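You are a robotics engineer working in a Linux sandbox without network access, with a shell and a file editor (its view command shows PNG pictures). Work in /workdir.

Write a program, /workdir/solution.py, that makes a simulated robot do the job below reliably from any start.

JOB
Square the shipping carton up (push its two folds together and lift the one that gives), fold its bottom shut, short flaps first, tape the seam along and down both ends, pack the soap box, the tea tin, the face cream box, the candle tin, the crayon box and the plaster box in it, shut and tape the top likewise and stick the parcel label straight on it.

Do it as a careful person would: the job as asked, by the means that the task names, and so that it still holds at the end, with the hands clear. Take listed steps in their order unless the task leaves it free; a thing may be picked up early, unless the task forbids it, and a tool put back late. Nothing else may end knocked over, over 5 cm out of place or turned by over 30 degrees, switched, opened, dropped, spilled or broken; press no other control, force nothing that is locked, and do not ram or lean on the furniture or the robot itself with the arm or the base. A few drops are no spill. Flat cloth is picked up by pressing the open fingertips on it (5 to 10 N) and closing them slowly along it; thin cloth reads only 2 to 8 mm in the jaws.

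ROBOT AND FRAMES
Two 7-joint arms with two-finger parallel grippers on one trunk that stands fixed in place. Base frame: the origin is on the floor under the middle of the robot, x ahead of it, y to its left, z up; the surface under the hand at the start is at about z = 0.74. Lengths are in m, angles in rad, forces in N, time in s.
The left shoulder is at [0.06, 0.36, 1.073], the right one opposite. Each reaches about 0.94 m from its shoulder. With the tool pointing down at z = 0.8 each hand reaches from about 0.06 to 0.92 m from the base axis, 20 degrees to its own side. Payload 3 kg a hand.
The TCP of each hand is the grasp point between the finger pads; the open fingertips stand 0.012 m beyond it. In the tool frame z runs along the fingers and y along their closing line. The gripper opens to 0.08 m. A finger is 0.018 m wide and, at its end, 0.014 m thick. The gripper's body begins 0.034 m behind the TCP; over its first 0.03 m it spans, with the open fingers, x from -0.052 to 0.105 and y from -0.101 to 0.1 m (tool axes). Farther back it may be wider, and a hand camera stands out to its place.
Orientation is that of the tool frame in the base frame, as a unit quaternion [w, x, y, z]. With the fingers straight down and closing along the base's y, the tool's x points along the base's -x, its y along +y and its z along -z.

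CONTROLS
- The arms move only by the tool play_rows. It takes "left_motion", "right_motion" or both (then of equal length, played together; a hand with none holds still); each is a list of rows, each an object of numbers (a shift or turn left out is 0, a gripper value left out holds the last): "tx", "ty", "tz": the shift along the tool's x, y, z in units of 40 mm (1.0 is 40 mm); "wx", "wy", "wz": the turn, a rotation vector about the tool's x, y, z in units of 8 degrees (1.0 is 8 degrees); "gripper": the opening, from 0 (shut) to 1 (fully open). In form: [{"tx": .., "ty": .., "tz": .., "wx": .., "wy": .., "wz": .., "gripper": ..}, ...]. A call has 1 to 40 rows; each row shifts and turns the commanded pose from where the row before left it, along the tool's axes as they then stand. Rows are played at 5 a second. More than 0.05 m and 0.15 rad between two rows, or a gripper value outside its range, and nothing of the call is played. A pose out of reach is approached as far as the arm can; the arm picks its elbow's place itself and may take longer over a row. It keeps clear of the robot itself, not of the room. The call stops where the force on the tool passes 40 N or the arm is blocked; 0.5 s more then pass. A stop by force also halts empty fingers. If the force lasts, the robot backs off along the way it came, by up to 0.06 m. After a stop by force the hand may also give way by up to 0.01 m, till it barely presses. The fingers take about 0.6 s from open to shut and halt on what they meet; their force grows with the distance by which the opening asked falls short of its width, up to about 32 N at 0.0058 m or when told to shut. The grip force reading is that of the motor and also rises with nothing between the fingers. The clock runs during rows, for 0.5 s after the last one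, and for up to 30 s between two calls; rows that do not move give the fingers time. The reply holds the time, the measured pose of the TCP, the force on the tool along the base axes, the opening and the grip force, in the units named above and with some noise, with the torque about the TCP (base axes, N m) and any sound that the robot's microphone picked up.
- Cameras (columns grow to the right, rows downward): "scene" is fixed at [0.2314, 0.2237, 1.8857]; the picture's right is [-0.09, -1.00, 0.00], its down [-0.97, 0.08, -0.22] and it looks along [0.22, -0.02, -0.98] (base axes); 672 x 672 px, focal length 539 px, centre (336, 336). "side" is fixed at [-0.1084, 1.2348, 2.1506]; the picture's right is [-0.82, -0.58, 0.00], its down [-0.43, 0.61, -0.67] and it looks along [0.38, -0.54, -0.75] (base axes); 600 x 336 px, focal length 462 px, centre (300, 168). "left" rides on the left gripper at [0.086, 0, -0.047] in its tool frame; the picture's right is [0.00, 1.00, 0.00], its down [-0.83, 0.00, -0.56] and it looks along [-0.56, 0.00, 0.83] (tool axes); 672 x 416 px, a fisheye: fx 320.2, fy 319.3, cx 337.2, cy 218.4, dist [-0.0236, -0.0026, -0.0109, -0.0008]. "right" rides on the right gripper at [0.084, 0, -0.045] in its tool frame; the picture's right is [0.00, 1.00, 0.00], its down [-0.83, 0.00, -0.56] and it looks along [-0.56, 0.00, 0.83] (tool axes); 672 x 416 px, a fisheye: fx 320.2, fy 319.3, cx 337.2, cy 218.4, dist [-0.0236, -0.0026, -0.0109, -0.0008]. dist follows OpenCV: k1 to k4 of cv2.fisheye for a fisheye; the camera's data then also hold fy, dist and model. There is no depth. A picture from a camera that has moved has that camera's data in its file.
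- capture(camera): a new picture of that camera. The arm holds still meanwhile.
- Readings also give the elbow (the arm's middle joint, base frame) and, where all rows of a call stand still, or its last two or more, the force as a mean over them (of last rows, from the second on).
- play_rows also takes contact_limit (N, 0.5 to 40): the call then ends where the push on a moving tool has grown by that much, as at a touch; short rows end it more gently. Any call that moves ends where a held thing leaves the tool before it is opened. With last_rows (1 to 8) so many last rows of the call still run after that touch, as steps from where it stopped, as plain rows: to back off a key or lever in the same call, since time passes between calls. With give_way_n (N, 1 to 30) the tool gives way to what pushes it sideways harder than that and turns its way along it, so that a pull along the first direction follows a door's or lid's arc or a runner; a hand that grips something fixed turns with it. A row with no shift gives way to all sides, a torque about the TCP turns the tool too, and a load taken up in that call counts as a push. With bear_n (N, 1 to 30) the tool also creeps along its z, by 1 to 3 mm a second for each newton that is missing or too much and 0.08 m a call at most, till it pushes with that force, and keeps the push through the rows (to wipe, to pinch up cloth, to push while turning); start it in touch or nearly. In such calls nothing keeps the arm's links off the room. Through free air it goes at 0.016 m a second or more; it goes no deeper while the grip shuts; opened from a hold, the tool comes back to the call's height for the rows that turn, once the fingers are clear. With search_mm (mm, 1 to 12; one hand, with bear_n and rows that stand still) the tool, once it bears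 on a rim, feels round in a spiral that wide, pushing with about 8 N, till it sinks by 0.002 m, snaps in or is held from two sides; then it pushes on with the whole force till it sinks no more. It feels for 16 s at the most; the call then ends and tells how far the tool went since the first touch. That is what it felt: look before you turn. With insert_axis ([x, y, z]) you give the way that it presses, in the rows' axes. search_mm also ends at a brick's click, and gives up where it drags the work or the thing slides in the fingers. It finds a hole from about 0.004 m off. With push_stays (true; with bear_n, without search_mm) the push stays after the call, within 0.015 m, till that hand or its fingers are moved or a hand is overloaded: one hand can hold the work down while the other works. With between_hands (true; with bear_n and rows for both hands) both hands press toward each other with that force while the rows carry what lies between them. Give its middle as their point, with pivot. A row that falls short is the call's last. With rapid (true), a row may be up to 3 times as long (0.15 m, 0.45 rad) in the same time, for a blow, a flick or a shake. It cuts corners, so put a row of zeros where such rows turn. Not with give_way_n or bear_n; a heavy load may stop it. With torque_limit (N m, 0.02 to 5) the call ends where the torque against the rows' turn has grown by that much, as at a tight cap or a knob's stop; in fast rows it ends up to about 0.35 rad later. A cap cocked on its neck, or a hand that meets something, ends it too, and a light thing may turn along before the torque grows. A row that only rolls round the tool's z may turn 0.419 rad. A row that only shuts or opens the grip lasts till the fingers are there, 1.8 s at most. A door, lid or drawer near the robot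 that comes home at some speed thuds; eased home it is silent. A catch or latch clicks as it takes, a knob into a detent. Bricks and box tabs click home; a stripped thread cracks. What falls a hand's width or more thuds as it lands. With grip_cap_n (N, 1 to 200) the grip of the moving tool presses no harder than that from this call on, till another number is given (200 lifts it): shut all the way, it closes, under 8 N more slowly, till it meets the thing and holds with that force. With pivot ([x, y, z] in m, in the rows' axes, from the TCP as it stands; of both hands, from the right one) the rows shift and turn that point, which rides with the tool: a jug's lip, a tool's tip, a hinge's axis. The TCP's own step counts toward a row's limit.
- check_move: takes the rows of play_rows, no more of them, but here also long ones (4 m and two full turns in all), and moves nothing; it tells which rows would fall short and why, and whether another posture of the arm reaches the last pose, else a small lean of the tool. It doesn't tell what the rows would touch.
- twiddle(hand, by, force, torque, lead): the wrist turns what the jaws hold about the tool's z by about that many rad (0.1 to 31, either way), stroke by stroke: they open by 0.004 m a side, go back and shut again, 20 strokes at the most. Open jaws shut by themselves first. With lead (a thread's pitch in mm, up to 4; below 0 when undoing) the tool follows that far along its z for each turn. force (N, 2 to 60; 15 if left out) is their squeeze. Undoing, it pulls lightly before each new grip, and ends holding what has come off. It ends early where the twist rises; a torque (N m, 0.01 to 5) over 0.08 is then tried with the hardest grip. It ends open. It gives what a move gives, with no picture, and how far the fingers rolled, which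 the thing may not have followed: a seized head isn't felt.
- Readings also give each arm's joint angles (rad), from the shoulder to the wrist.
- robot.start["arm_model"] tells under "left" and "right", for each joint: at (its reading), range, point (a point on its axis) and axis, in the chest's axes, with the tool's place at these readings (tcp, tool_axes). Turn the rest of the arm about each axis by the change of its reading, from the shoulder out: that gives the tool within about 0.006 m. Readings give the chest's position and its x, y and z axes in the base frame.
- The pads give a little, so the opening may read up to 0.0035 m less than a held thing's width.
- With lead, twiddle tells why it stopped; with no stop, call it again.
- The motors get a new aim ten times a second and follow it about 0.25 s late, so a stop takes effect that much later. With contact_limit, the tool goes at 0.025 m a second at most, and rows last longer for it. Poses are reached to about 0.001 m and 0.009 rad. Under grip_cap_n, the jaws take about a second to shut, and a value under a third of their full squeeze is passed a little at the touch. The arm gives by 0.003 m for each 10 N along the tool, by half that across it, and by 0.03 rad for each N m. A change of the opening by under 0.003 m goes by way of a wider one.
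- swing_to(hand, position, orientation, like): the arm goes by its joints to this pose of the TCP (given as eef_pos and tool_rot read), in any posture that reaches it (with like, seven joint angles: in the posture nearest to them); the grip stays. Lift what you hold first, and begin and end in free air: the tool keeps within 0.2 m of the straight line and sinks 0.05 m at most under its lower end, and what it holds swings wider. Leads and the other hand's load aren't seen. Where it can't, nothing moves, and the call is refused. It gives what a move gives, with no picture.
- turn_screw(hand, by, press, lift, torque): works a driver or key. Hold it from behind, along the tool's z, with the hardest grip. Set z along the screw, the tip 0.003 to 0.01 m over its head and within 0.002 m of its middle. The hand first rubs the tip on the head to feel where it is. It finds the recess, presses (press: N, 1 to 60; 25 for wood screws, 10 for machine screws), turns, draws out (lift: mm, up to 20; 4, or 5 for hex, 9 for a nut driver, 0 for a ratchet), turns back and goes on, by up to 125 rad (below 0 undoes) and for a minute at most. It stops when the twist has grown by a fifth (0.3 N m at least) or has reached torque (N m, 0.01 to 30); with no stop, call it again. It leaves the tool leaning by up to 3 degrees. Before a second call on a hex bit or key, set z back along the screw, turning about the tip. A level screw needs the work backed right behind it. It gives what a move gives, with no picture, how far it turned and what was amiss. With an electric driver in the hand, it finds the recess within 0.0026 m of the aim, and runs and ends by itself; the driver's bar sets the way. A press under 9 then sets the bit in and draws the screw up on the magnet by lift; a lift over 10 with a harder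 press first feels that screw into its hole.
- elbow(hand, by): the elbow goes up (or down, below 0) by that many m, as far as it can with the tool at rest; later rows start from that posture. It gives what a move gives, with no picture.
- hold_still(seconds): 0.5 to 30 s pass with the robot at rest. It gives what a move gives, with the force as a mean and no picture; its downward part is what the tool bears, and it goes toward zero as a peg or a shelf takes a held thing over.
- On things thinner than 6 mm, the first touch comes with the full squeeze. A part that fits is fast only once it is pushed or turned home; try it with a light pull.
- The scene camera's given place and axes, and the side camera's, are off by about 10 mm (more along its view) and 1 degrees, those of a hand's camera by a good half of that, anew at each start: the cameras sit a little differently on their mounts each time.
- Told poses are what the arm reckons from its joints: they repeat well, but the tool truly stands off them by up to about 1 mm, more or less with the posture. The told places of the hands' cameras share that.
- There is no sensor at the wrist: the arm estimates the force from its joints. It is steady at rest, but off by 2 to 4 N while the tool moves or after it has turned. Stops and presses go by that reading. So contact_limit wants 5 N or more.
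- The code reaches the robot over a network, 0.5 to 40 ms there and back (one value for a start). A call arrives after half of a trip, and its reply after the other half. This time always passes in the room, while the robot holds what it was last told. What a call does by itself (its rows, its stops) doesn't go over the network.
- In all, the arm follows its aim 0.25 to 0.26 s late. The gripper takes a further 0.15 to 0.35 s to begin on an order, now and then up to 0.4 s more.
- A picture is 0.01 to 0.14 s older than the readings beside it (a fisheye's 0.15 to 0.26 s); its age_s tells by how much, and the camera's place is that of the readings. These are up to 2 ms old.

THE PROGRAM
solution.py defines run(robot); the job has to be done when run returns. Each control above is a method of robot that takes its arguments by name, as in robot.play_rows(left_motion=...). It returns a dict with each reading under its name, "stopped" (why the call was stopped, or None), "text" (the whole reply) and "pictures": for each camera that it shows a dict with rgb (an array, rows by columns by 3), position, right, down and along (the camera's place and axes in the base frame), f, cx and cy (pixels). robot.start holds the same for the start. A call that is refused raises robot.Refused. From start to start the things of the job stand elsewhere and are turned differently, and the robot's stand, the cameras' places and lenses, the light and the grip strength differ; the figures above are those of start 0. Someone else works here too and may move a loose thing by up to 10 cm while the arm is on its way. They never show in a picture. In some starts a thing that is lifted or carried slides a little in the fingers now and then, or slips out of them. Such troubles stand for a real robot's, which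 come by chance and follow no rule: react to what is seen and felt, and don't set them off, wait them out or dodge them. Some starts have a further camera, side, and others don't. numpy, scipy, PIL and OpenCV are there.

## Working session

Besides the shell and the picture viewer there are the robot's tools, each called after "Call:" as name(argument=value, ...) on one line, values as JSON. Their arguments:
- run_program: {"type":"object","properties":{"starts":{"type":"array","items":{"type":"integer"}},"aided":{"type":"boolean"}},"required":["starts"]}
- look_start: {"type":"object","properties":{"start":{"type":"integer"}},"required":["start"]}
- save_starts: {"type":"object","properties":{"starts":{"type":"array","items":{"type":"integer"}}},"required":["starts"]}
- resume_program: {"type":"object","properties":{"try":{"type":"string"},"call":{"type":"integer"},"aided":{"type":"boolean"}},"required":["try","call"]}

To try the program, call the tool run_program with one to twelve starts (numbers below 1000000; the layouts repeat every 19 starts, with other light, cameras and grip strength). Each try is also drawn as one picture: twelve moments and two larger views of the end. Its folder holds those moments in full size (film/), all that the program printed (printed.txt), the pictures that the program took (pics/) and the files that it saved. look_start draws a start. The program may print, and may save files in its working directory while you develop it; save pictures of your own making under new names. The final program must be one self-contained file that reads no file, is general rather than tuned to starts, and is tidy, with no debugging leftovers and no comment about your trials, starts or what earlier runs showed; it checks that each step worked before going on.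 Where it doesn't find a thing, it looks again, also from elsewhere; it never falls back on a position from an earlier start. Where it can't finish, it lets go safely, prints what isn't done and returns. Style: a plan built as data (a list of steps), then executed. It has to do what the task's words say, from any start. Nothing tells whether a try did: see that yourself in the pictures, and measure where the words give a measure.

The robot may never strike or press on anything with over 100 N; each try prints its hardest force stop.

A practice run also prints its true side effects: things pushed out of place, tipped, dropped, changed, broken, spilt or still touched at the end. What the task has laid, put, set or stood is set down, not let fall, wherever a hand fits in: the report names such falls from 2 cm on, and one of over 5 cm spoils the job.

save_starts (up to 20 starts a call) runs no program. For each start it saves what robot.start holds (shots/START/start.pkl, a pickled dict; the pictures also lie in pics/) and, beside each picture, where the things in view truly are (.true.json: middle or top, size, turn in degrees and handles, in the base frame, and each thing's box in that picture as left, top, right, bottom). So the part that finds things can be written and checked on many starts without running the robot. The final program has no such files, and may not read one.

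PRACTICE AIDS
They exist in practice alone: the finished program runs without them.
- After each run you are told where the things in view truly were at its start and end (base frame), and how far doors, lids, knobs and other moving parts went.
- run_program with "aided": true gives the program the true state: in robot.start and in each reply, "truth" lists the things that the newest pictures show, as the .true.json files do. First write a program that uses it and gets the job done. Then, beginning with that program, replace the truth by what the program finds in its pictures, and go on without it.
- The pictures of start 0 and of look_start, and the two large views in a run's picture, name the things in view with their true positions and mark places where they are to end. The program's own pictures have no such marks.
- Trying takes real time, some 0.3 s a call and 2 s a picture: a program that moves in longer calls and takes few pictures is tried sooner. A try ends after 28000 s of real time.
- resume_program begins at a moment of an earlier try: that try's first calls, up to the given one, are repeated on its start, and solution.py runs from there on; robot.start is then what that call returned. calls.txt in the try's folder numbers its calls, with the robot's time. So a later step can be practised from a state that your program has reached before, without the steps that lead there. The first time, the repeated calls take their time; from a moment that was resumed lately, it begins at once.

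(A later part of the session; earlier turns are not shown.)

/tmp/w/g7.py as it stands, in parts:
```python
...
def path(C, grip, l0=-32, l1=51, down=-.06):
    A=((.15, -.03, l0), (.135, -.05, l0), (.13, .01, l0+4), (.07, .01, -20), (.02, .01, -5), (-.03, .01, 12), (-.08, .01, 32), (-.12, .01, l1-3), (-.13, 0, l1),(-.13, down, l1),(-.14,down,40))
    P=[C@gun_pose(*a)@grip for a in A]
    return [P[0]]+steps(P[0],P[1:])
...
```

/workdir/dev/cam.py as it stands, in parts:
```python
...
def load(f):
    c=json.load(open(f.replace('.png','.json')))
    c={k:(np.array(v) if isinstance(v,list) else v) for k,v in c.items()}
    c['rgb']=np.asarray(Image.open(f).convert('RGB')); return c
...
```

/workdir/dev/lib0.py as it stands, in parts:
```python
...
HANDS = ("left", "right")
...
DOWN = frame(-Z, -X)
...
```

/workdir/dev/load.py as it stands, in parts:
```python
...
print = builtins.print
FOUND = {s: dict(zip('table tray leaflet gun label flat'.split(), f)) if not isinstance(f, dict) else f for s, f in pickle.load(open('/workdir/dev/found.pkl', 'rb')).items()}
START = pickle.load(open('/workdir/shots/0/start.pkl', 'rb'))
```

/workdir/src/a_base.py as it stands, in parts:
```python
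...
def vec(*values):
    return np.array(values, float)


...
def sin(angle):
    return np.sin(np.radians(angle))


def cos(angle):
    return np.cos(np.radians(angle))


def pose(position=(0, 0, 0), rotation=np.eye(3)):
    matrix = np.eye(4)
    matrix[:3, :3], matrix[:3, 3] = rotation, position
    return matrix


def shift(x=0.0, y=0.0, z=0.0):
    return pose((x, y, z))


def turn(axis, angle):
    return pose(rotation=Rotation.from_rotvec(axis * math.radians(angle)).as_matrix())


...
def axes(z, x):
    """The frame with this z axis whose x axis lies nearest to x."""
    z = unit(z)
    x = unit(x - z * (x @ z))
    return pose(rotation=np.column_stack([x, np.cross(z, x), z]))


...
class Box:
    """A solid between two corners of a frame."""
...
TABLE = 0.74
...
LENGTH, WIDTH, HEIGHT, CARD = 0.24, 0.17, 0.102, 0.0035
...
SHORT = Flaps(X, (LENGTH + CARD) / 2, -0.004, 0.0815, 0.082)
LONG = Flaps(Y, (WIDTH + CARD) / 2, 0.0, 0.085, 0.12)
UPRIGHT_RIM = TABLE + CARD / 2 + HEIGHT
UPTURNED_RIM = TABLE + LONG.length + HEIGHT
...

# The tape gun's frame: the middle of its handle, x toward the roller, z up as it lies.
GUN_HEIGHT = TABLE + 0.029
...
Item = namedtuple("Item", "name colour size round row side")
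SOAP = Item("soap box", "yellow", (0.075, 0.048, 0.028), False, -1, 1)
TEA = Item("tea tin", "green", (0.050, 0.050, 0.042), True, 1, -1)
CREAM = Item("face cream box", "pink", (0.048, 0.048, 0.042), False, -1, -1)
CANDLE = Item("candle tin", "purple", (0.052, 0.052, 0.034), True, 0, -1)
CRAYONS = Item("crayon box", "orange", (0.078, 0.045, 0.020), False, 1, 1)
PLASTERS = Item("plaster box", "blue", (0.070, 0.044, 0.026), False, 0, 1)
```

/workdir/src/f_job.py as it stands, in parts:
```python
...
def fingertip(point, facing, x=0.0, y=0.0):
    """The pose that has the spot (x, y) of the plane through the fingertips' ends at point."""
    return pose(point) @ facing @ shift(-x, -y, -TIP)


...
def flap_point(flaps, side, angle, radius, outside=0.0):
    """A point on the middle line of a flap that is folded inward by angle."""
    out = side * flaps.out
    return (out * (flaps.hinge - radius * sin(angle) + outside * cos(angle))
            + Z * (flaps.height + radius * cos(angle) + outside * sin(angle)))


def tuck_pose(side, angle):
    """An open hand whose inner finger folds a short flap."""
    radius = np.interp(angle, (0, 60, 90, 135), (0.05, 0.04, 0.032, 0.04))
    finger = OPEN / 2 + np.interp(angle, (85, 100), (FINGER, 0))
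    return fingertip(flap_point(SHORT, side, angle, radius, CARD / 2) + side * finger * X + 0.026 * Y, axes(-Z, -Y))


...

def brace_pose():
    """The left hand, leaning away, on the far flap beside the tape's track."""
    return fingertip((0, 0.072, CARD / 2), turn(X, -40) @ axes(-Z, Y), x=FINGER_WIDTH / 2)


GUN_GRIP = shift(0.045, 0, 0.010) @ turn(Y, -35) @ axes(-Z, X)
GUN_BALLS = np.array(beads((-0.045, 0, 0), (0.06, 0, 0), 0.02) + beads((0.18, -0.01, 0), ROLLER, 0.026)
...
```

```bash
cd /workdir; cat dev/fake.py dev/load.py /tmp/f1.py; head -c 1500 dev/known.py; echo; tail -8 dev/known.py; cat dev/mont.py; cat dev/lay.py; ls /tmp/w; python3 -c "
import json
d=json.load(open('shots/0/pics/000_scene.true.json')) if __import__('os').path.exists('shots/0/pics/000_scene.true.json') else None
print(json.dumps(d)[:6000])"; ls shots/0 shots/0/pics
```

```text
"""kinematic stand-in for the robot"""
import sys; sys.path.insert(0, '/workdir/dev')
import kin, numpy as np, pickle
from scipy.spatial.transform import Rotation as Rot
class Fake:
    class Refused(Exception): pass
    def __init__(s, n, watch=None):
        s.start = pickle.load(open(f'/workdir/shots/{n}/start.pkl', 'rb')); s.t = 0; s.watch = watch; s.swings = 0; s.calls = 0
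        s.start['truth'] = list(pickle.load(open('/workdir/dev/layouts.pkl', 'rb'))[n].values())
        s.q = {h: np.array(s.start[h + '_joint angles']) for h in ('left', 'right')}; s.op = {h: .08 for h in s.q}; s.aim = {}
        for h in s.q:
            w, x, y, z = s.start[h + '_tool_rot']; s.aim[h] = kin.pose(s.start[h + '_eef_pos'], Rot.from_quat([x, y, z, w]).as_matrix())
            s.q[h] = kin.ik(h, s.q[h], s.aim[h])[0]
    def reply(s):
        r = dict(t=s.t, stopped=None, text='heard: rip, snap'); s.calls += 1
        for h, q in s.q.items():
            T = kin.frames(h, q)[7]; x, y, z, w = Rot.from_matrix(T[:3, :3]).as_quat()
            r.update({h + '_eef_pos': T[:3, 3].tolist(), h + '_tool_rot': [w, x, y, z], h + '_force': [0, 0, 0], h + '_torque': [0, 0, 0], h + '_opening': s.op[h], h + '_joint angles': q.tolist()})
        return r
    def play_rows(s, left_motion=None, right_motion=None, **kw):
        M = {h: m for h, m in (('left', left_motion), ('right', right_motion)) if m is not None}
        assert len({len(m) for m in M.values()}) == 1 and all(1 <= len(m) <= 40 for m in M.values())
        for k in range(len(list(M.values())[0])):
            e = {}
            for h, m in M.items():
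                v = np.array([m[k].get(n, 0) for n in 'tx ty tz wx wy wz'.split()]); p, w = v[:3] * .04, np.radians(v[3:] * 8)
                assert kw.get('rapid') or np.linalg.norm(p) <= .05 and np.linalg.norm(w) <= .15, (p, w)
                s.aim[h] = s.aim[h] @ kin.pose(p, Rot.from_rotvec(w).as_matrix())
                if 'gripper' in m[k]: assert 0 <= m[k]['gripper'] <= 1; s.op[h] = m[k]['gripper'] * .08
                s.q[h], e[h] = kin.ik(h, s.q[h], s.aim[h])
            s.t += .2
            if s.watch: s.watch(s, e)
        s.t += .55
        return s.reply()
    def hold_still(s, seconds): s.t += seconds; return s.reply()
    def capture(s, camera): return dict(pictures={camera: s.start['pictures'].get(camera)})
    def swing_to(s, hand, position, orientation, like=None):
        w, x, y, z = orientation; s.aim[hand] = kin.pose(position, Rot.from_quat([x, y, z, w]).as_matrix())
        q = kin.ik(hand, like, s.aim[hand])[0]; s.swings += 1
        for s.q[hand] in np.linspace(s.q[hand], q, 15):
            if s.watch: s.watch(s, {hand: 0})
        s.t += 4
        return s.reply()
import glob, pickle, sys, time
for f in sorted(glob.glob('/workdir/src/*.py')) + ['/workdir/dev/wrap.py']:
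    exec(compile(open(f).read(), f, 'exec'))
print = builtins.print
FOUND = {s: dict(zip('table tray leaflet gun label flat'.split(), f)) if not isinstance(f, dict) else f for s, f in pickle.load(open('/workdir/dev/found.pkl', 'rb')).items()}
START = pickle.load(open('/workdir/shots/0/start.pkl', 'rb'))
import sys,os; sys.path.insert(0,'/workdir/dev'); from fake import Fake
os.chdir('/tmp'); open('log.txt','w')
exec(open('/workdir/solution.py').read())
for s in map(int,sys.argv[1:]):
    t=time.time(); run(Fake(s)); print('cpu',time.time()-t)

KNOWN = {0: {'table': [0.252, 0.702, 0.74, 0.0], 'tray': [0.648, 0.566, 0.745, 4.0], 'leaflet': [0.712, 0.082, 0.745, -12.0], 'gun': [0.3803, -0.1886, 0.769, 2.8], 'label': [0.478, -0.3229, 0.815, -16.6], 'flat': [0.4776, 0.2336, 0.74, -109.9]}, 1: {'table': [0.252, 0.702, 0.74, 0.0], 'tray': [0.512, 0.554, 0.745, 124.0], 'leaflet': [0.704, 0.218, 0.745, 2.0], 'gun': [0.3709, -0.1949, 0.769, 5.5], 'label': [0.4929, -0.3249, 0.815, -1.3], 'flat': [0.3856, 0.1809, 0.74, -74.8]}, 12: {'table': [0.404, 0.654, 0.74, 0.0], 'tray': [0.752, 0.442, 0.745, 168.0], 'leaflet': [0.856, 0.086, 0.745, -16.0], 'gun': [0.4914, -0.2037, 0.769, -8.4], 'label': [0.6405, -0.3673, 0.815, -10.5], 'flat': [0.57, 0.1545, 0.74, -93.2]}, 17: {'table': [0.452, 0.606, 0.74, 0.0], 'tray': [0.712, 0.462, 0.745, 32.0], 'leaflet': [0.876, 0.01, 0.745, 10.0], 'gun': [0.5703, -0.2506, 0.769, -2.6], 'label': [0.6744, -0.4305, 0.815, 4.7], 'flat': [0.5802, 0.1044, 0.74, -69.1]}, 18: {'table': [0.256, 0.658, 0.74, 0.0], 'tray': [0.564, 0.542, 0.745, 164.0], 'leaflet': [0.728, 0.118, 0.745, 6.0], 'gun': [0.3512, -0.1778, 0.769, 2.8], 'label': [0.4748, -0.3773, 0.815, 4.6], 'flat': [0.3737, 0.2684, 0.74, -3.1]}, 2: {'table': [0.4, 0.506, 0.74, 0.0], 'tray': [0.516, 0.334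, 0.745, 96.0], 'leaflet': [0.864, -0.01, 0.745, 10.0], 'gun': [0.5218, -0.3716, 0.769, -4.3], 'label': [0.6244, -0.5238, 0.815, 1.8], 'flat': [0.631, 0.0125, 0.74, -84.5]}, 3: {'table': [0.452, 0.558, 0.74, 0.0], 'tray': [0.656, 0.394, 0.745, 56.0
KNOWN = {0: {'table': [0.252, 0.702, 0.74, 0.0], 'tray': [0.648, 0.566, 0.745, 4.0], 'leaflet': [0.712, 0.082, 0.745, -12.0], 'gun': [0.3803, -0.1886, 0.769, 2.8], 'label': [0.478, -0.3229, 0.815, -16.6], 'flat': [0.4776, 0.2336, 0.74, -109.9]}, 1: {'table': [0.252, 0.702, 0.74, 0.0], 'tray': [0.512, 0.554, 0.745, 124.0], 'leaflet': [0.704, 0.218, 0.745, 2.0], 'gun': [0.3709, -0.1949, 0.769, 5.5], 'label': [0.4929, -0.3249, 0.815, -1.3], 'flat': [0.3856, 0.1809, 0.74, -74.8]}, 12: {'table': [0.404, 0.654, 0.74, 0.0], 'tray': [0.752, 0.442, 0.745, 168.0], 'leaflet': [0.856, 0.086, 0.745, -16.0], 'gun': [0.4914, -0.2037, 0.769, -8.4], 'label': [0.6405, -0.3673, 0.815, -10.5], 'flat': [0.57, 0.1545, 0.74, -93.2]}, 17: {'table': [0.452, 0.606, 0.74, 0.0], 'tray': [0.712, 0.462, 0.745, 32.0], 'leaflet': [0.876, 0.01, 0.745, 10.0], 'gun': [0.5703, -0.2506, 0.769, -2.6], 'label': [0.6744, -0.4305, 0.815, 4.7], 'flat': [0.5802, 0.1044, 0.74, -69.1]}, 18: {'table': [0.256, 0.658, 0.74, 0.0], 'tray': [0.564, 0.542, 0.745, 164.0], 'leaflet': [0.728, 0.118, 0.745, 6.0], 'gun': [0.3512, -0.1778, 0.769, 2.8], 'label': [0.4748, -0.3773, 0.815, 4.6], 'flat': [0.3737, 0.2684, 0.74, -3.1]}, 2: {'table': [0.4, 0.506, 0.74, 0.0], 'tray': [0.516, 0.334, 0.745, 96.0], 'leaflet': [0.864, -0.01, 0.745, 10.0], 'gun': [0.5218, -0.3716, 0.769, -4.3], 'label': [0.6244, -0.5238, 0.815, 1.8], 'flat': [0.631, 0.0125, 0.74, -84.5]}, 3: {'table': [0.452, 0.558, 0.74, 0.0], 'tray': [0.656, 0.394, 0.745, 56.0], 'leaflet': [0.92, -0.086, 0.745, 14.0], 'gun': [0.5868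, -0.3302, 0.769, 10.5], 'label': [0.6965, -0.4811, 0.815, 8.1], 'flat': [0.5972, 0.0609, 0.74, -81.5]}, 4: {'table': [0.448, 0.606, 0.74, 0.0], 'tray': [0.772, 0.466, 0.745, 8.0], 'leaflet': [0.884, 0.09, 0.745, 8.0], 'gun': [0.5646, -0.274, 0.769, -1.1], 'label': [0.7205, -0.4288, 0.815, 11.6], 'flat': [0.6008, 0.1683, 0.74, -96.9]}, 6: {'table': [0.3, 0.654, 0.74, 0.0], 'tray': [0.552, 0.498, 0.745, 36.0], 'leaflet': [0.756, 0.046, 0.745, 0.0], 'gun': [0.4026, -0.2424, 0.769, 0.0], 'label': [0.5295, -0.3811, 0.815, -0.4], 'flat': [0.4838, 0.1619, 0.74, -90.1]}, 7: {'table': [0.348, 0.654, 0.74, 0.0], 'tray': [0.596, 0.474, 0.745, 36.0], 'leaflet': [0.744, -0.058, 0.745, -2.0], 'gun': [0.4471, -0.2203, 0.769, 1.5], 'label': [0.6067, -0.3755, 0.815, -11.9], 'flat': [0.5308, 0.1542, 0.74, -74.4]}, 8: {'table': [0.352, 0.65, 0.74, 0.0], 'tray': [0.56, 0.45, 0.745, 12.0], 'leaflet': [0.768, 0.074, 0.745, -4.0], 'gun': [0.4542, -0.2391, 0.769, 1.6], 'label': [0.59, -0.3816, 0.815, 4.4], 'flat': [0.5157, 0.136, 0.74, -85.3]}, 9: {'table': [0.296, 0.65, 0.74, 0.0], 'tray': [0.7, 0.514, 0.745, 8.0], 'leaflet': [0.764, -0.05, 0.745, 12.0], 'gun': [0.3991, -0.2028, 0.769, -8.6], 'label': [0.5248, -0.3699, 0.815, -1.4], 'flat': [0.4522, 0.2432, 0.74, -76.6]}, 10: {'table': [0.352, 0.606, 0.74, 0.0], 'tray': [0.688, 0.406, 0.745, 16.0], 'leaflet': [0.812, -0.066, 0.745, 16.0], 'gun': [0.473, -0.2862, 0.769, 2.2], 'label': [0.5757, -0.4234, 0.815, 1.6], 'flat': [0.529, 0.1034, 0.74, -67.9]}}
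def known(robot):
    T = robot.truth['shipping carton inside']
    def d(k):
        f = level(*k['flat']) @ shift(0, -.045)
        return norm(f[:2, 3] - T['top'][:2]) + abs(k['flat'][3] - T['yaw']) / 100
    s = min(KNOWN, key=lambda s: d(KNOWN[s]))
    return s, {k: level(*v) for k, v in KNOWN[s].items()}
#!/usr/bin/env python3
"""mont.py out cols scale gamma files..."""
import sys, numpy as np
from PIL import Image, ImageDraw
out,cols,sc,gam=sys.argv[1],int(sys.argv[2]),float(sys.argv[3]),float(sys.argv[4])
ims=[]
for f in sys.argv[5:]:
    crop=None
    if ':' in f: f,c=f.split(':'); crop=tuple(map(int,c.split(',')))
    im=Image.open(f).convert('RGB')
    if crop: im=im.crop(crop)
    im=im.resize((int(im.width*sc),int(im.height*sc)),Image.LANCZOS)
    im=Image.fromarray((255*(np.asarray(im)/255.)**gam).astype('uint8'))
    ImageDraw.Draw(im).text((3,3),f.split('/')[-1],fill=(255,255,0)); ims.append(im)
w=max(i.width for i in ims);h=max(i.height for i in ims)
W=Image.new('RGB',(w*min(cols,len(ims)),h*((len(ims)+cols-1)//cols)))
for i,im in enumerate(ims): W.paste(im,(w*(i%cols),h*(i//cols)))
W.save('/workdir/pics/'+out+'.png')
import json,glob,pickle,os,numpy as np
def layout(s):
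    T={}
    for d in [f'/workdir/shots/{s}']:
        for f in sorted(glob.glob(d+'/pics/*.true.json')):
            j=json.load(open(f)); j=j if isinstance(j,list) else j['things']
            for e in j: T[e['name']]=e
    for f in glob.glob('/workdir/runs/*/survey.pkl'):
        if int(f.split('start')[1].split('/')[0])%19==s: T.update(pickle.load(open(f,'rb'))[1])
    return T
if __name__=='__main__':
    L={}
    for s in range(19):
        T=layout(s); L[s]=T
        g=lambda n:(*T[n]['centre'][:2],round(T[n]['yaw'])) if n in T else None
        k=T.get('labelled carton'); 
        print(s,'table',k and (round(k['centre'][0]+.02,2),round(k['centre'][1]+1.35,2)),'leaf',g('carton leaflet'),'tray',g('picking tray'),'gun',g('blue tape gun'),'feed',g('label feeder'))
    print({n for T in L.values() for n in T if 'shipping' not in n})
    pickle.dump(L,open('/workdir/dev/layouts.pkl','wb'))
g1.py
g2.py
g3.py
g4.py
g5.py
g6.py
g7.py
o1
o2
p1.py
p2.py
{"time_s": 0.0, "things": [{"name": "soap box", "centre": [0.54, 0.597, 0.758], "size": [0.075, 0.048, 0.028], "yaw": 8.0, "tilt": 0, "foot_top_z": [0.744, 0.772]}, {"name": "shipping carton inside", "top": [0.435, 0.255, 0.828], "size": [0.228, 0.158], "yaw": -110.0}, {"name": "tea tin", "centre": [0.64, 0.606, 0.765], "size": [0.05, 0.05, 0.042], "yaw": 25.0, "tilt": 0, "foot_top_z": [0.744, 0.786], "box": [131, 263, 160, 290]}, {"name": "face cream box", "centre": [0.739, 0.616, 0.765], "size": [0.048, 0.048, 0.042], "yaw": 1.0, "tilt": 0, "foot_top_z": [0.744, 0.786], "box": [127, 220, 155, 250]}, {"name": "candle tin", "centre": [0.548, 0.511, 0.761], "size": [0.052, 0.052, 0.034], "yaw": -30.0, "tilt": 0, "foot_top_z": [0.744, 0.778], "box": [178, 302, 204, 327]}, {"name": "crayon box", "centre": [0.648, 0.521, 0.754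], "size": [0.078, 0.045, 0.02], "yaw": 3.0, "tilt": 0, "foot_top_z": [0.744, 0.764], "box": [174, 254, 199, 292]}, {"name": "plaster box", "centre": [0.747, 0.53, 0.757], "size": [0.07, 0.044, 0.026], "yaw": 9.0, "tilt": 0, "foot_top_z": [0.744, 0.77], "box": [167, 212, 195, 249]}, {"name": "parcel label", "centre": [0.479, -0.321, 0.815], "size": [0.076, 0.114, 0.0], "yaw": -106.0, "tilt": 0, "foot_top_z": [0.814, 0.816], "box": [571, 282, 611, 342]}, {"name": "shipping carton back wall", "centre": [0.419, 0.08, 0.752], "moves": "turns", "axis": [-0.94, 0.34, 0.0], "pivot": [0.379, -0.033, 0.75], "now": 178.0, "shut_open": [90.0, 0.0], "box": [335, 323, 456, 398]}, {"name": "shipping carton back bottom flap", "centre": [0.331, 0.111, 0.752], "handles": [[0.285, 0.086, 0.752]], "moves": "turns", "axis": [-0.34, -0.94, 0.0], "pivot": [0.372, 0.097, 0.752], "now": 0.0, "shut_open": [90.0, 0.0], "box": [326, 368, 444, 437]}, {"name": "shipping carton back top flap", "centre": [0.508, 0.048, 0.752], "handles": [[0.541, 0.036, 0.752]], "moves": "turns", "axis": [0.34, 0.94, 0.0], "pivot": [0.467, 0.063, 0.752], "now": 0.0, "shut_open": [90.0, 0.0], "box": [349, 287, 456, 351]}, {"name": "shipping carton left bottom flap", "centre": [0.404, 0.303, 0.749], "handles": [[0.362, 0.289, 0.75]], "moves": "turns", "axis": [-0.34, -0.94, 0.03], "pivot": [0.444, 0.288, 0.749], "now": 0.0, "shut_open": [90.0, 0.0], "box": [260, 346, 334, 405]}, {"name": "blue tape gun", "centre": [0.472, -0.166, 0.769], "size": [0.307, 0.125, 0.058], "yaw": 3.0, "tilt": 0, "foot_top_z": [0.74, 0.798], "handles": [[0.38, -0.188, 0.769]], "box": [512, 251, 528, 269]}, {"name": "shipping carton front bottom flap", "centre": [0.388, 0.271, 0.742], "handles": [[0.369, 0.32, 0.742]], "moves": "turns", "axis":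 [0.34, 0.94, 0.0], "pivot": [0.429, 0.257, 0.742], "now": 0.0, "shut_open": [90.0, 0.0], "box": [281, 368, 355, 416]}, {"name": "shipping carton front top flap", "centre": [0.565, 0.208, 0.742], "handles": [[0.598, 0.196, 0.742]], "moves": "turns", "axis": [-0.34, -0.94, 0.0], "pivot": [0.524, 0.223, 0.742], "now": 0.0, "shut_open": [90.0, 0.0], "box": [285, 269, 359, 324]}, {"name": "shipping carton left wall", "centre": [0.488, 0.273, 0.749], "moves": "turns", "axis": [-0.94, 0.34, 0.0], "pivot": [0.46, 0.193, 0.75], "now": 2.0, "shut_open": [90.0, 0.0], "box": [259, 305, 347, 366]}]}
shots/0:
pics
start.pkl

shots/0/pics:
000_left.json
000_left.png
000_left.true.json
000_right.json
000_right.png
000_right.true.json
000_scene.json
000_scene.png
000_scene.true.json
000_side.json
000_side.png
000_side.true.json
```

View /workdir/start0/pics/000_scene.png

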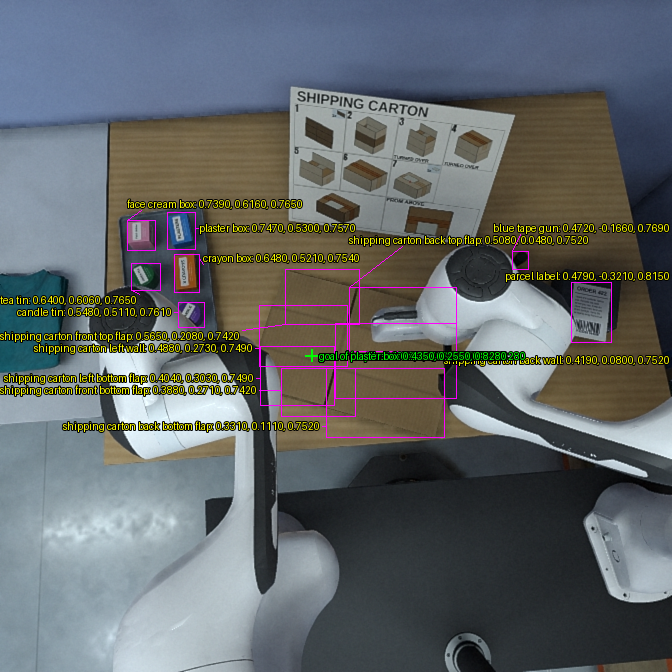

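```bash
cd /workdir; cat /tmp/w/p2.py; sed -n 8,40p dev/e14.py; cat /tmp/w/g7.py; python3 -c "
exec(open('dev/load.py').read())
for h in HANDS: print(np.degrees(START['arm_model'][h]['range']).round())
print(START.keys()); print(FOUND.keys())"; cat runs/024_start13/log.txt | cut -c1-200 | head -40
```

```text
exec(open('/workdir/dev/load.py').read())
sys.path.insert(0,'/workdir/dev'); import kin
H=UPRIGHT_RIM-FLOOR
def carton(a=-35):
    B=[]
    for s in (-1,1):
        B.append(kin.box(f'end{s}',(s*.12,-.087,0),(s*.1235,.087,H-.004))); B.append(kin.box(f'long{s}',(-.12,s*.085,0),(.12,s*.0885,H)))
        B.append(kin.box(f'sf{s}',(-.00175,-.082,0),(.00175,.082,.0815),shift(s*.12175,0,H-.004)@turn(Y,-s*a)))
        B.append(kin.box(f'lf{s}',(-.12,-.00175,0),(.12,.00175,.085),shift(0,s*.08675,H)@turn(X,s*a)))
    return B
def P(e,n,z,lean,pitch): return shift(e,n,z)@turn(Y,lean)@turn(X,pitch)@axes(-Z,Y)
def hand(T,op):
    B=kin.hand(T,op)
    for a in (0,30,60): B.append(kin.box('flange',(-.031,-.031,-.105),(.031,.031,-.2),T@turn(Z,a)))
    return B
def item(e,n,w,l,h): return kin.box(f'item{e:.2f}',(e-w/2,n-l/2,0),(e+w/2,n+l/2,h))
def show(tag,T,op,B):
    print(tag,*[f'{b[0]}:{d[0]*1000:.0f}({d[1]})' for b in B for d in [kin.dist(hand(T,op),[b],.014)] if d[1]])
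for pitch,n,w,l,h,zg in ((30,.045,.05,.05,.042,.032),(35,.05,.05,.05,.042,.034),(35,.05,.052,.052,.034,.03),(-6,-.032,.048,.075,.028,.018),(0,-.027,.048,.075,.028,.018),(-10,-.036,.045,.078,.02,.016)):
    print('== pitch',pitch,'n',n,'h',h)
    others=[item(-.085,.05,.05,.05,.042)]+([item(e,.05,.05,.05,.042) for e in (0,.085)] if pitch<10 else [])
    for z in (.12,.08,.05): show(f' z{z}',P(0,n,z,0,pitch),w,carton())
    show(' set',P(.012,n,zg,0,pitch),w+.012,carton()+others+[item(.012,n,w,l,h)])
    for e,lean in ((-.033,20),(-.036,24),(-.04,26)):
      for dz in (.004,):
        show(f' push {e} {lean}',P(e,n,h+dz,lean,pitch),0,carton()+others+[item(.012,n,w,l,h)])
    g.move(right=[shift(P, -d * .04 + Z * .05), shift(P, -d * .03 + Z * .003)], left=look_pose(L + A(-.05, .25, .15), L + A(-.03, 0, .02), Z), grip={'right': .036}); g.say()
    g.move(right=shift(P, Z * .003 - d * .004), speed=.05); rep('at'); g.shot('left'); g.shot('right')
    g.grip('right', 0); rep('shut'); g.shot('left')
    for k in (.02, .05, .11):
        g.move(right=shift(P, -d * k + Z * (.003 + k * .15)), speed=.06); rep(f'pull {k}')
    g.shot('left'); g.shot('right')
    # on to the flat carton
    B = A(.489, .04, .7535); d = Y
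    g.move(left=look_pose(B + A(.2, .15, .12), B + A(0, -.03, .02), Z), right=H(B - d * .05 + Z * .15)); rep('over'); g.shot('left')
    g.move(right=H(B - d * .05 + Z * .04, 50), speed=.08); rep('low'); g.shot('left')
__name__='x'
exec(open('/tmp/w/g4.py').read())
own=np.array(arm.owner+[7]*len(hand_balls()))
def path(C, grip, l0=-32, l1=51, down=-.06):
    A=((.15, -.03, l0), (.135, -.05, l0), (.13, .01, l0+4), (.07, .01, -20), (.02, .01, -5), (-.03, .01, 12), (-.08, .01, 32), (-.12, .01, l1-3), (-.13, 0, l1),(-.13, down, l1),(-.14,down,40))
    P=[C@gun_pose(*a)@grip for a in A]
    return [P[0]]+steps(P[0],P[1:])
def fol(P,rack):
    ends,sc=sols(P[0],rack)
    if not len(ends): return 'S',None
    if not len(sols(P[-3],rack)[0]): return 'E',None
    trail,miss=arm.follow(ends,P); k=miss<.004
    if not k.any(): return '-',None
    trail=trail[:,k]
    b=arm.balls(trail.reshape(-1,7),hand_balls())
    room=np.minimum(clearance(b[:,len(arm.LINKS[0])+4:],table+[Box(pose(),(-1,rack,0),(1.3,-2,2))]),spacing(b[:,own<=1],b[:,own>=5])).reshape(trail.shape[:2]).min(0)
    sc=np.minimum(arm.margin(trail).min(0)+.001,(room-.02)*10)
    if sc.max()<=0: return 'r',None
    return f'{sc.max():.2f}/{(sc>0).sum()}'[1:],trail[:,sc.argmax()]
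FAM={'rear0':shift(.045,0,-.016)@axes(-Z,-X),'front50':shift(-.008,0,.0105)@turn(Y,-50)@axes(-Z,X)}
if len(sys.argv)>1:
  grip=FAM[sys.argv[1]]; ys=range(-35,21,5) if sys.argv[1]=='rear0' else range(-70,-9,5)
  print('             ',' '.join(f'{d:7d}' for d in ys))
  for cx,cy,rack in ((.45,.05,-.5),(.45,.12,-.5),(.45,.2,-.5),(.5,.0,-.5),(.5,.06,-.5),(.5,.12,-.5),(.55,-.06,-.55),(.55,0,-.55),(.55,.06,-.5),(.55,.12,-.45),(.6,-.12,-.6),(.6,-.06,-.6),(.6,0,-.6),(.6,.06,-.5),(.66,.12,-.45)):
    for rim in (UPRIGHT_RIM,UPTURNED_RIM):
        print(f'{cx:.2f} {cy:5.2f} {rim:.1f}',' '.join(fol(path(level(cx,cy,rim,yaw),grip),rack)[0].rjust(7) for yaw in ys),flush=True)
[[-164.  164.]
 [ -99.   99.]
 [-164.  164.]
 [   6.  174.]
 [-164.  164.]
 [ -33.  179.]
 [-209.  119.]]
[[-164.  164.]
 [ -99.   99.]
 [-164.  164.]
 [   6.  174.]
 [-164.  164.]
 [ -33.  179.]
 [-209.  119.]]
dict_keys(['stopped', 'text', 't', 'left_eef_pos', 'left_tool_rot', 'left_force', 'left_torque', 'left_opening', 'left_gripper_force', 'left_joint angles', 'left_elbow', 'right_eef_pos', 'right_tool_rot', 'right_force', 'right_torque', 'right_opening', 'right_gripper_force', 'right_joint angles', 'right_elbow', 'chest position', 'chest axes', 'pictures', 'arm_model'])
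dict_keys([0, 1, 12, 17, 18, 2, 3, 4, 6, 7, 8, 9, 10])
STOP stopped in row 15 (right hand): the arm was blocked (forearm on something outside); the commanded pose is now the measured one
 t=7.2 l p=[ 0.5902 -0.1743  0.9643] err=0.0mm/0.0 F=[ 0.3 -2.2 -1.4] op=0.0801 q=[ 0.1   0.76  0.78  1.64 -0.27  0.57 -0.64]
 t=7.2 r p=[ 0.5404 -0.3287  0.864 ] err=0.0mm/0.0 F=[ 1.7 -2.4  2.7] op=0.0364 q=[-0.98  0.3   0.98  2.55 -2.84  0.5   1.1 ]
 t=7.2 | bbf=0 btf=0 bw=178 | ([0.538, 0.21, 0.828], -90.0, None) | FL=[ 0.3 -2.2 -1.4] FR=[ 1.7 -2.4  2.7]
```

```bash
cd /workdir; ls runs/029_start8 runs/029_start8/pics | head -40; cat runs/029_start8/pics/*left.json | head -30 | tr -d '\n ' | cut -c1-700; echo; head -5 runs/029_start8/calls.txt; grep -n "name" runs/013_start13/log.txt runs/013_start13/printed.txt | cut -c1-330 | tail -16; cat dev/e15.py; ls /tmp/*.py
```

```text
runs/029_start8:
calls.txt
film
film.png
log.txt
pics
printed.txt
solution.py

runs/029_start8/pics:
000_left.json
000_left.png
000_right.json
000_right.png
000_scene.json
000_scene.png
000_side.json
000_side.png
009_left.json
009_left.png
010_right.json
010_right.png
013_left.json
013_left.png
014_right.json
014_right.png
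018_left.json
018_left.png
019_right.json
019_right.png
022_left.json
022_left.png
023_right.json
023_right.png
026_left.json
026_left.png
027_right.json
027_right.png
031_left.json
031_left.png
{"position":[0.3511,0.5115,1.038],"right":[-0.0014,1.0,-0.0015],"down":[0.8277,0.002,0.5612],"along":[0.5612,-0.0004,-0.8277],"f":320.2,"cx":337.2,"cy":218.4,"fy":319.3,"dist":[-0.0236,-0.0026,-0.0109,-0.0008],"model":"fisheye","age_s":0.247}{"position":[0.6392,-0.1355,0.9208],"right":[0.9387,-0.3447,0.0015],"down":[-0.0834,-0.2228,0.9714],"along":[-0.3345,-0.9119,-0.2379],"f":320.2,"cx":337.2,"cy":218.4,"fy":319.3,"dist":[-0.0236,-0.0026,-0.0109,-0.0008],"model":"fisheye","age_s":0.244}{"position":[0.6387,-0.1353,0.9213],"right":[0.9387,-0.3449,0.0022],"down":[-0.084,-0.2224,0.9714],"along":[-0.3345,-0.9119,-0.2377],"f":320.2,"cx":337.2,"cy":218.4,"fy":319.3,"dist":[-0.0236,-0.0026,-0.0109,

1 1.8 s play_rows
2 6.2 s swing_to
3 10.0 s play_rows
4 10.9 s play_rows
5 12.1 s play_rows
runs/013_start13/log.txt:21:{'name': 'shipping carton', 'centre': [0.452, 0.267, 0.876], 'size': [0.24, 0.101, 0.004], 'yaw': -89.0, 'tilt': 90, 'foot_top_z': [0.826, 0.927]}
runs/013_start13/log.txt:22:{'name': 'soap box', 'centre': [0.805, 0.63, 0.758], 'size': [0.075, 0.048, 0.028], 'yaw': -57.0, 'tilt': 0, 'foot_top_z': [0.744, 0.772]}
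runs/013_start13/log.txt:23:{'name': 'shipping carton inside', 'top': [0.539, 0.268, 0.921], 'size': [0.228, 0.158], 'yaw': -89.0}
runs/013_start13/log.txt:24:{'name': 'tea tin', 'centre': [0.855, 0.544, 0.765], 'size': [0.05, 0.05, 0.042], 'yaw': -40.0, 'tilt': 0, 'foot_top_z': [0.744, 0.786]}
runs/013_start13/log.txt:25:{'name': 'face cream box', 'centre': [0.905, 0.457, 0.765], 'size': [0.048, 0.048, 0.042], 'yaw': -64.0, 'tilt': 0, 'foot_top_z': [0.744, 0.786]}
runs/013_start13/log.txt:26:{'name': 'candle tin', 'centre': [0.731, 0.587, 0.761], 'size': [0.052, 0.052, 0.034], 'yaw': -95.0, 'tilt': 0, 'foot_top_z': [0.744, 0.778]}
runs/013_start13/log.txt:27:{'name': 'crayon box', 'centre': [0.781, 0.5, 0.754], 'size': [0.078, 0.045, 0.02], 'yaw': -62.0, 'tilt': 0, 'foot_top_z': [0.744, 0.764]}
runs/013_start13/log.txt:28:{'name': 'plaster box', 'centre': [0.831, 0.414, 0.757], 'size': [0.07, 0.044, 0.026], 'yaw': -56.0, 'tilt': 0, 'foot_top_z': [0.744, 0.77]}
runs/013_start13/log.txt:29:{'name': 'parcel label', 'centre': [0.632, -0.33, 0.815], 'size': [0.076, 0.114, 0.0], 'yaw': -90.0, 'tilt': 0, 'foot_top_z': [0.814, 0.816]}
runs/013_start13/log.txt:30:{'name': 'shipping carton right bottom flap', 'centre': [0.541, 0.144, 0.966], 'handles': [[0.513, 0.145, 1.001]], 'moves': 'turns', 'axis': [-1.0, 0.01, 0.0], 'pivot': [0.541, 0.144, 0.923], 'now': 0.1, 'shut_open': [90.0, 0.0]}
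runs/013_start13/log.txt:31:{'name': 'shipping carton left bottom flap', 'centre': [0.537, 0.388, 0.966], 'handles': [[0.565, 0.387, 1.001]], 'moves': 'turns', 'axis': [1.0, -0.01, 0.0], 'pivot': [0.537, 0.388, 0.923], 'now': 0.0, 'shut_open': [90.0, 0.0]}
runs/013_start13/log.txt:32:{'name': 'shipping carton right wall', 'centre': [0.541, 0.144, 0.876], 'moves': 'turns', 'axis': [0.0, 0.0, 1.0], 'pivot': [0.456, 0.147, 0.876], 'now': 88.4, 'shut_open': [90.0, 0.0]}
runs/013_start13/log.txt:33:{'name': 'shipping carton left wall', 'centre': [0.537, 0.388, 0.876], 'moves': 'turns', 'axis': [0.0, 0.0, 1.0], 'pivot': [0.622, 0.385, 0.876], 'now': 88.4, 'shut_open': [90.0, 0.0]}
runs/013_start13/log.txt:34:{'name': 'shipping carton back bottom flap', 'centre': [0.626, 0.265, 0.97], 'handles': [[0.626, 0.226, 1.005]], 'moves': 'turns', 'axis': [0.01, -1.0, 0.0], 'pivot': [0.626, 0.265, 0.927], 'now': 0.0, 'shut_open': [90.0, 0.0]}
runs/013_start13/log.txt:35:{'name': 'shipping carton front bottom flap', 'centre': [0.452, 0.267, 0.97], 'handles': [[0.452, 0.306, 1.005]], 'moves': 'turns', 'axis': [-0.01, 1.0, 0.0], 'pivot': [0.452, 0.267, 0.927], 'now': 0.1, 'shut_open': [90.0, 0.0]}
runs/013_start13/log.txt:36:{'name': 'shipping carton right top flap', 'centre': [0.541, 0.144, 0.787], 'handles': [[0.541, 0.144, 0.752]], 'moves': 'turns', 'axis': [1.0, -0.01, 0.0], 'pivot': [0.541, 0.144, 0.83], 'now': -0.0, 'shut_open': [90.0, 0.0]}
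import pickle
def main(robot):
    g = Rig(robot)
    def P(x, y, z, yaw, pitch, roll): return pose([x, y, z], turn(X, roll) @ turn(Z, yaw) @ turn(Y, pitch) @ DOWN)
    views = [((.42, .45, 1.12, 0, 0, 0), (.42, -.12, 1.12, 0, 0, 0)),
             ((.50, .50, 1.05, 0, 40, 0), (.52, .05, 1.08, 0, 32, 0)),
             ((.50, .62, 1.08, -20, 15, -30), (.50, -.10, 1.10, -45, 10, -25)),
             ((.50, .32, 1.10, 45, 10, 25), (.52, -.30, 1.04, 0, 40, 0)),
             ((.52, .20, 1.10, -30, 25, 0), (.48, -.42, 1.06, 30, 15, 30))]
    T = {e['name']: e for e in g.last['truth']}; out = []
    for l, r in views:
        g.move(left=P(*l), right=P(*r), speed=.24, spin=.72); g.say()
        for h in HANDS:
            c = g.shot(h); c['hand'] = h; c['tool'] = g.at(h); out.append(c)
            for e in g.last['truth']: T[e['name']] = e
    pickle.dump((out, T, {k: v for k, v in robot.start.items() if k != 'pictures'}), open('survey.pkl', 'wb'))
/tmp/cal.py
/tmp/f1.py
/tmp/l.py
/tmp/l1.py
/tmp/l2.py
/tmp/l3.py
/tmp/l4.py
/tmp/t.py
/tmp/v.py
```

```bash
cd /workdir; python3 - <<'EOF'
import re
s=open('src/a_base.py').read()
s=s.replace('''UPRIGHT_RIM = TABLE''','''SIDES = ((SHORT, -1), (SHORT, 1), (LONG, -1), (LONG, 1))
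UPRIGHT_RIM = TABLE''')
s=s.replace('''# The tape gun's frame''','''
class Carton(namedtuple("Carton", "frame skew upper lower")):
    """The opened carton: the middle of its upper rim, how far it is out of square, and how far
    the upper and lower flaps are folded inward, in the order of SIDES."""

    def panels(self):
        """Wall, upper and lower flap of each side: a frame on its hinge, half its width, its length."""
        across = vec(sin(self.skew), cos(self.skew), 0)
        for (flaps, side), upper, lower in zip(SIDES, self.upper, self.lower):
            out, along = (X, across) if flaps is SHORT else (across, -X)
            wall = self.frame @ pose(side * flaps.hinge * out + flaps.height * Z) @ axes(Z, side * along)
            foot = wall @ shift(z=-HEIGHT - 2 * flaps.height)
            yield foot, SHORT.hinge + LONG.hinge - flaps.hinge, HEIGHT + 2 * flaps.height
            yield wall @ turn(X, -upper), flaps.half, flaps.length
            yield foot @ turn(X, lower - 180), flaps.half, flaps.length

    def boxes(self):
        return [Box(frame, (-half, -CARD / 2, 0), (half, CARD / 2, length)) for frame, half, length in self.panels()]


# The tape gun's frame''')
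s=s.replace('''False, -1, 1)
TEA''','''False, -1, -1)
TEA''').replace('True, 1, -1)','True, 1, 1)').replace('0.042), False, -1, -1)','0.042), False, -1, 1)').replace('True, 0, -1)','True, 0, 1)').replace('0.020), False, 1, 1)','0.020), False, 1, -1)').replace('False, 0, 1)','False, 0, -1)')
s=s.replace('''def turn(axis, angle):
    return pose(rotation=Rotation.from_rotvec(axis * math.radians(angle)).as_matrix())''','''def turn(axis, angle):
    return pose(rotation=cv2.Rodrigues(axis * math.radians(angle))[0])''')
open('src/a_base.py','w').write(s)
EOF
tail -9 src/a_base.py; python3 - <<'EOF'
exec(open('/workdir/dev/load.py').read())
L=pickle.load(open('/workdir/dev/layouts.pkl','rb'))
for s in range(19):
    T=L[s]
    print(s, *[f"{n[:4]}({T[n]['centre'][0]:.2f},{T[n]['centre'][1]:.2f},{T[n]['yaw']:.0f})" if n in T else '-' for n in ('soap box','tea tin','face cream box','candle tin','crayon box','plaster box')])
print({n for T in L.values() for n in T if 'shipping' not in n})
EOF
```

```text
# What is packed; row and side give its place along and across the carton.
Item = namedtuple("Item", "name colour size round row side")
SOAP = Item("soap box", "yellow", (0.075, 0.048, 0.028), False, -1, -1)
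TEA = Item("tea tin", "green", (0.050, 0.050, 0.042), True, 1, 1)
CREAM = Item("face cream box", "pink", (0.048, 0.048, 0.042), False, -1, 1)
CANDLE = Item("candle tin", "purple", (0.052, 0.052, 0.034), True, 0, 1)
CRAYONS = Item("crayon box", "orange", (0.078, 0.045, 0.020), False, 1, -1)
PLASTERS = Item("plaster box", "blue", (0.070, 0.044, 0.026), False, 0, -1)
0 soap(0.54,0.60,8) tea (0.64,0.61,25) face(0.74,0.62,1) cand(0.55,0.51,-30) cray(0.65,0.52,3) plas(0.75,0.53,9)
1 soap(0.53,0.45,127) tea (0.47,0.53,144) face(0.42,0.61,120) cand(0.60,0.50,89) cray(0.55,0.58,122) plas(0.49,0.66,128)
2 soap(0.48,0.23,100) tea (0.47,0.33,117) face(0.46,0.43,93) cand(0.57,0.24,62) cray(0.56,0.34,95) plas(0.55,0.44,101)
3 soap(0.56,0.33,59) tea (0.62,0.41,76) face(0.67,0.49,52) cand(0.63,0.28,21) cray(0.69,0.36,54) plas(0.74,0.45,60)
4 soap(0.67,0.49,11) tea (0.76,0.50,28) face(0.86,0.52,4) cand(0.68,0.41,-27) cray(0.78,0.42,6) plas(0.88,0.43,12)
5 soap(0.71,0.69,-45) tea (0.77,0.62,-28) face(0.84,0.55,-52) cand(0.64,0.64,-83) cray(0.71,0.56,-50) plas(0.78,0.49,-44)
6 soap(0.45,0.47,41) tea (0.53,0.53,58) face(0.60,0.59,34) cand(0.50,0.41,3) cray(0.58,0.47,36) plas(0.66,0.53,42)
7 soap(0.70,0.50,-141) tea (0.62,0.44,-124) face(0.54,0.38,-148) cand(0.65,0.57,-179) cray(0.57,0.51,-146) plas(0.49,0.45,-140)
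8 soap(0.45,0.47,17) tea (0.55,0.49,34) face(0.65,0.52,10) cand(0.47,0.39,-21) cray(0.57,0.41,12) plas(0.67,0.43,18)
9 soap(0.59,0.54,12) tea (0.69,0.56,29) face(0.79,0.57,5) cand(0.60,0.46,-26) cray(0.70,0.47,7) plas(0.80,0.49,13)
10 soap(0.58,0.42,17) tea (0.68,0.45,34) face(0.77,0.47,10) cand(0.60,0.34,-21) cray(0.70,0.36,12) plas(0.79,0.39,18)
11 soap(0.74,0.68,-112) tea (0.70,0.59,-95) face(0.66,0.50,-119) cand(0.66,0.72,-150) cray(0.62,0.63,-117) plas(0.58,0.54,-111)
12 soap(0.84,0.38,170) tea (0.74,0.40,-173) face(0.64,0.42,163) cand(0.86,0.46,132) cray(0.76,0.48,165) plas(0.66,0.51,171)
13 soap(0.81,0.63,-57) tea (0.85,0.54,-40) face(0.91,0.46,-64) cand(0.73,0.59,-95) cray(0.78,0.50,-62) plas(0.83,0.41,-56)
14 soap(0.63,0.62,-125) tea (0.56,0.55,-108) face(0.50,0.47,-132) cand(0.56,0.68,-163) cray(0.50,0.60,-130) plas(0.44,0.52,-124)
15 soap(0.53,0.51,-15) tea (0.62,0.48,2) face(0.71,0.45,-22) cand(0.50,0.43,-53) cray(0.59,0.40,-20) plas(0.69,0.37,-14)
16 soap(0.59,0.39,171) tea (0.49,0.41,-172) face(0.40,0.44,164) cand(0.61,0.48,133) cray(0.51,0.50,166) plas(0.42,0.52,172)
17 soap(0.60,0.44,36) tea (0.69,0.50,53) face(0.77,0.55,29) cand(0.65,0.37,-2) cray(0.73,0.43,31) plas(0.82,0.48,37)
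18 soap(0.65,0.47,168) tea (0.55,0.50,-175) face(0.45,0.52,161) cand(0.67,0.56,130) cray(0.57,0.58,163) plas(0.47,0.61,169)
{'carton leaflet', 'tea tin', 'labelled carton', 'parcel label', 'face cream box', 'soap box', 'crayon box', 'folded teal t-shirt', 'label feeder', 'candle tin', 'plaster box', 'blue tape gun', 'picking tray'}
```

```bash
cd /workdir; git init -q . 2>/dev/null; printf 'runs\nshots\npics\nstart0\n*.pkl\n' > .gitignore; mv src/f_job.py src/g_poses.py; python3 - <<'EOF'
s=open('src/g_poses.py').read()
a=s.index('def tuck_pose'); b=s.index('def brace_pose')
s=s[:a]+'''def nudge_point(flaps, side, angle, radius):
    """Where the tip of an upright finger is that holds a flap at angle from outside."""
    if angle >= 0:
        return flap_point(flaps, side, angle, radius, CARD / 2)
    return flap_point(flaps, side, angle, flaps.length, CARD / 2) - (flaps.length - radius) * Z


def tuck_pose(side, angle):
    """An open hand whose inner finger folds a short flap; its camera stays between the long flaps."""
    radius = np.interp(angle, (0, 60, 90, 135), (0.058, 0.04, 0.032, 0.04))
    finger = OPEN / 2 + np.interp(angle, (85, 100), (FINGER, 0))
    return fingertip(nudge_point(SHORT, side, angle, radius) + side * (finger * X - 0.026 * Y), axes(-Z, side * Y))


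def spread_pose(flaps, side, angle):
    """An open hand whose inner finger draws a flap outward."""
    point = flap_point(flaps, side, angle, 0.06, -CARD / 2) + side * flaps.out * OPEN / 2
    return fingertip(point, axes(-Z, side * Y) if flaps is SHORT else DOWN)


def pin_pose():
    """The left hand, leaning away, with a finger on the end of each short flap."""
    return fingertip((0, -0.01, -0.002), turn(X, -35) @ axes(-Z, -Y), x=-FINGER_WIDTH / 2)


def push_pose(angle):
    """The shut right hand, leaning, on the edge and at last on the face of the right long flap."""
    radius = np.interp(angle, (45, 90), (LONG.length - 0.001, 0.06))
    lower = np.interp(angle, (45, 60), (0, FINGER - 0.001))
    return fingertip(flap_point(LONG, -1, angle, radius - lower, CARD / 2) - 0.058 * X,
                     turn(X, 45 - 0.6 * min(angle, 0)) @ DOWN, y=-lower)


def hold_pose(angle):
    """The open left hand folds the left long flap with one finger, and ends with one on each flap."""
    finger = 0.03 + np.interp(angle, (75, 90), (FINGER, FINGER / 2))
    radius = np.interp(angle, (0, 60), (0.062, 0.05))
    return fingertip(nudge_point(LONG, 1, angle, radius) - finger * Y - 0.06 * X, DOWN)


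'''+s[b:]
s=s.replace("GUN_GRIP = shift(0.045, 0, 0.010) @ turn(Y, -35) @ axes(-Z, X)","GUN_GRIP = shift(0.045, 0, -0.016) @ DOWN")
open('src/g_poses.py','w').write(s)
EOF
git diff --stat 2>/dev/null | tail -1
```

```text
(no output)
```

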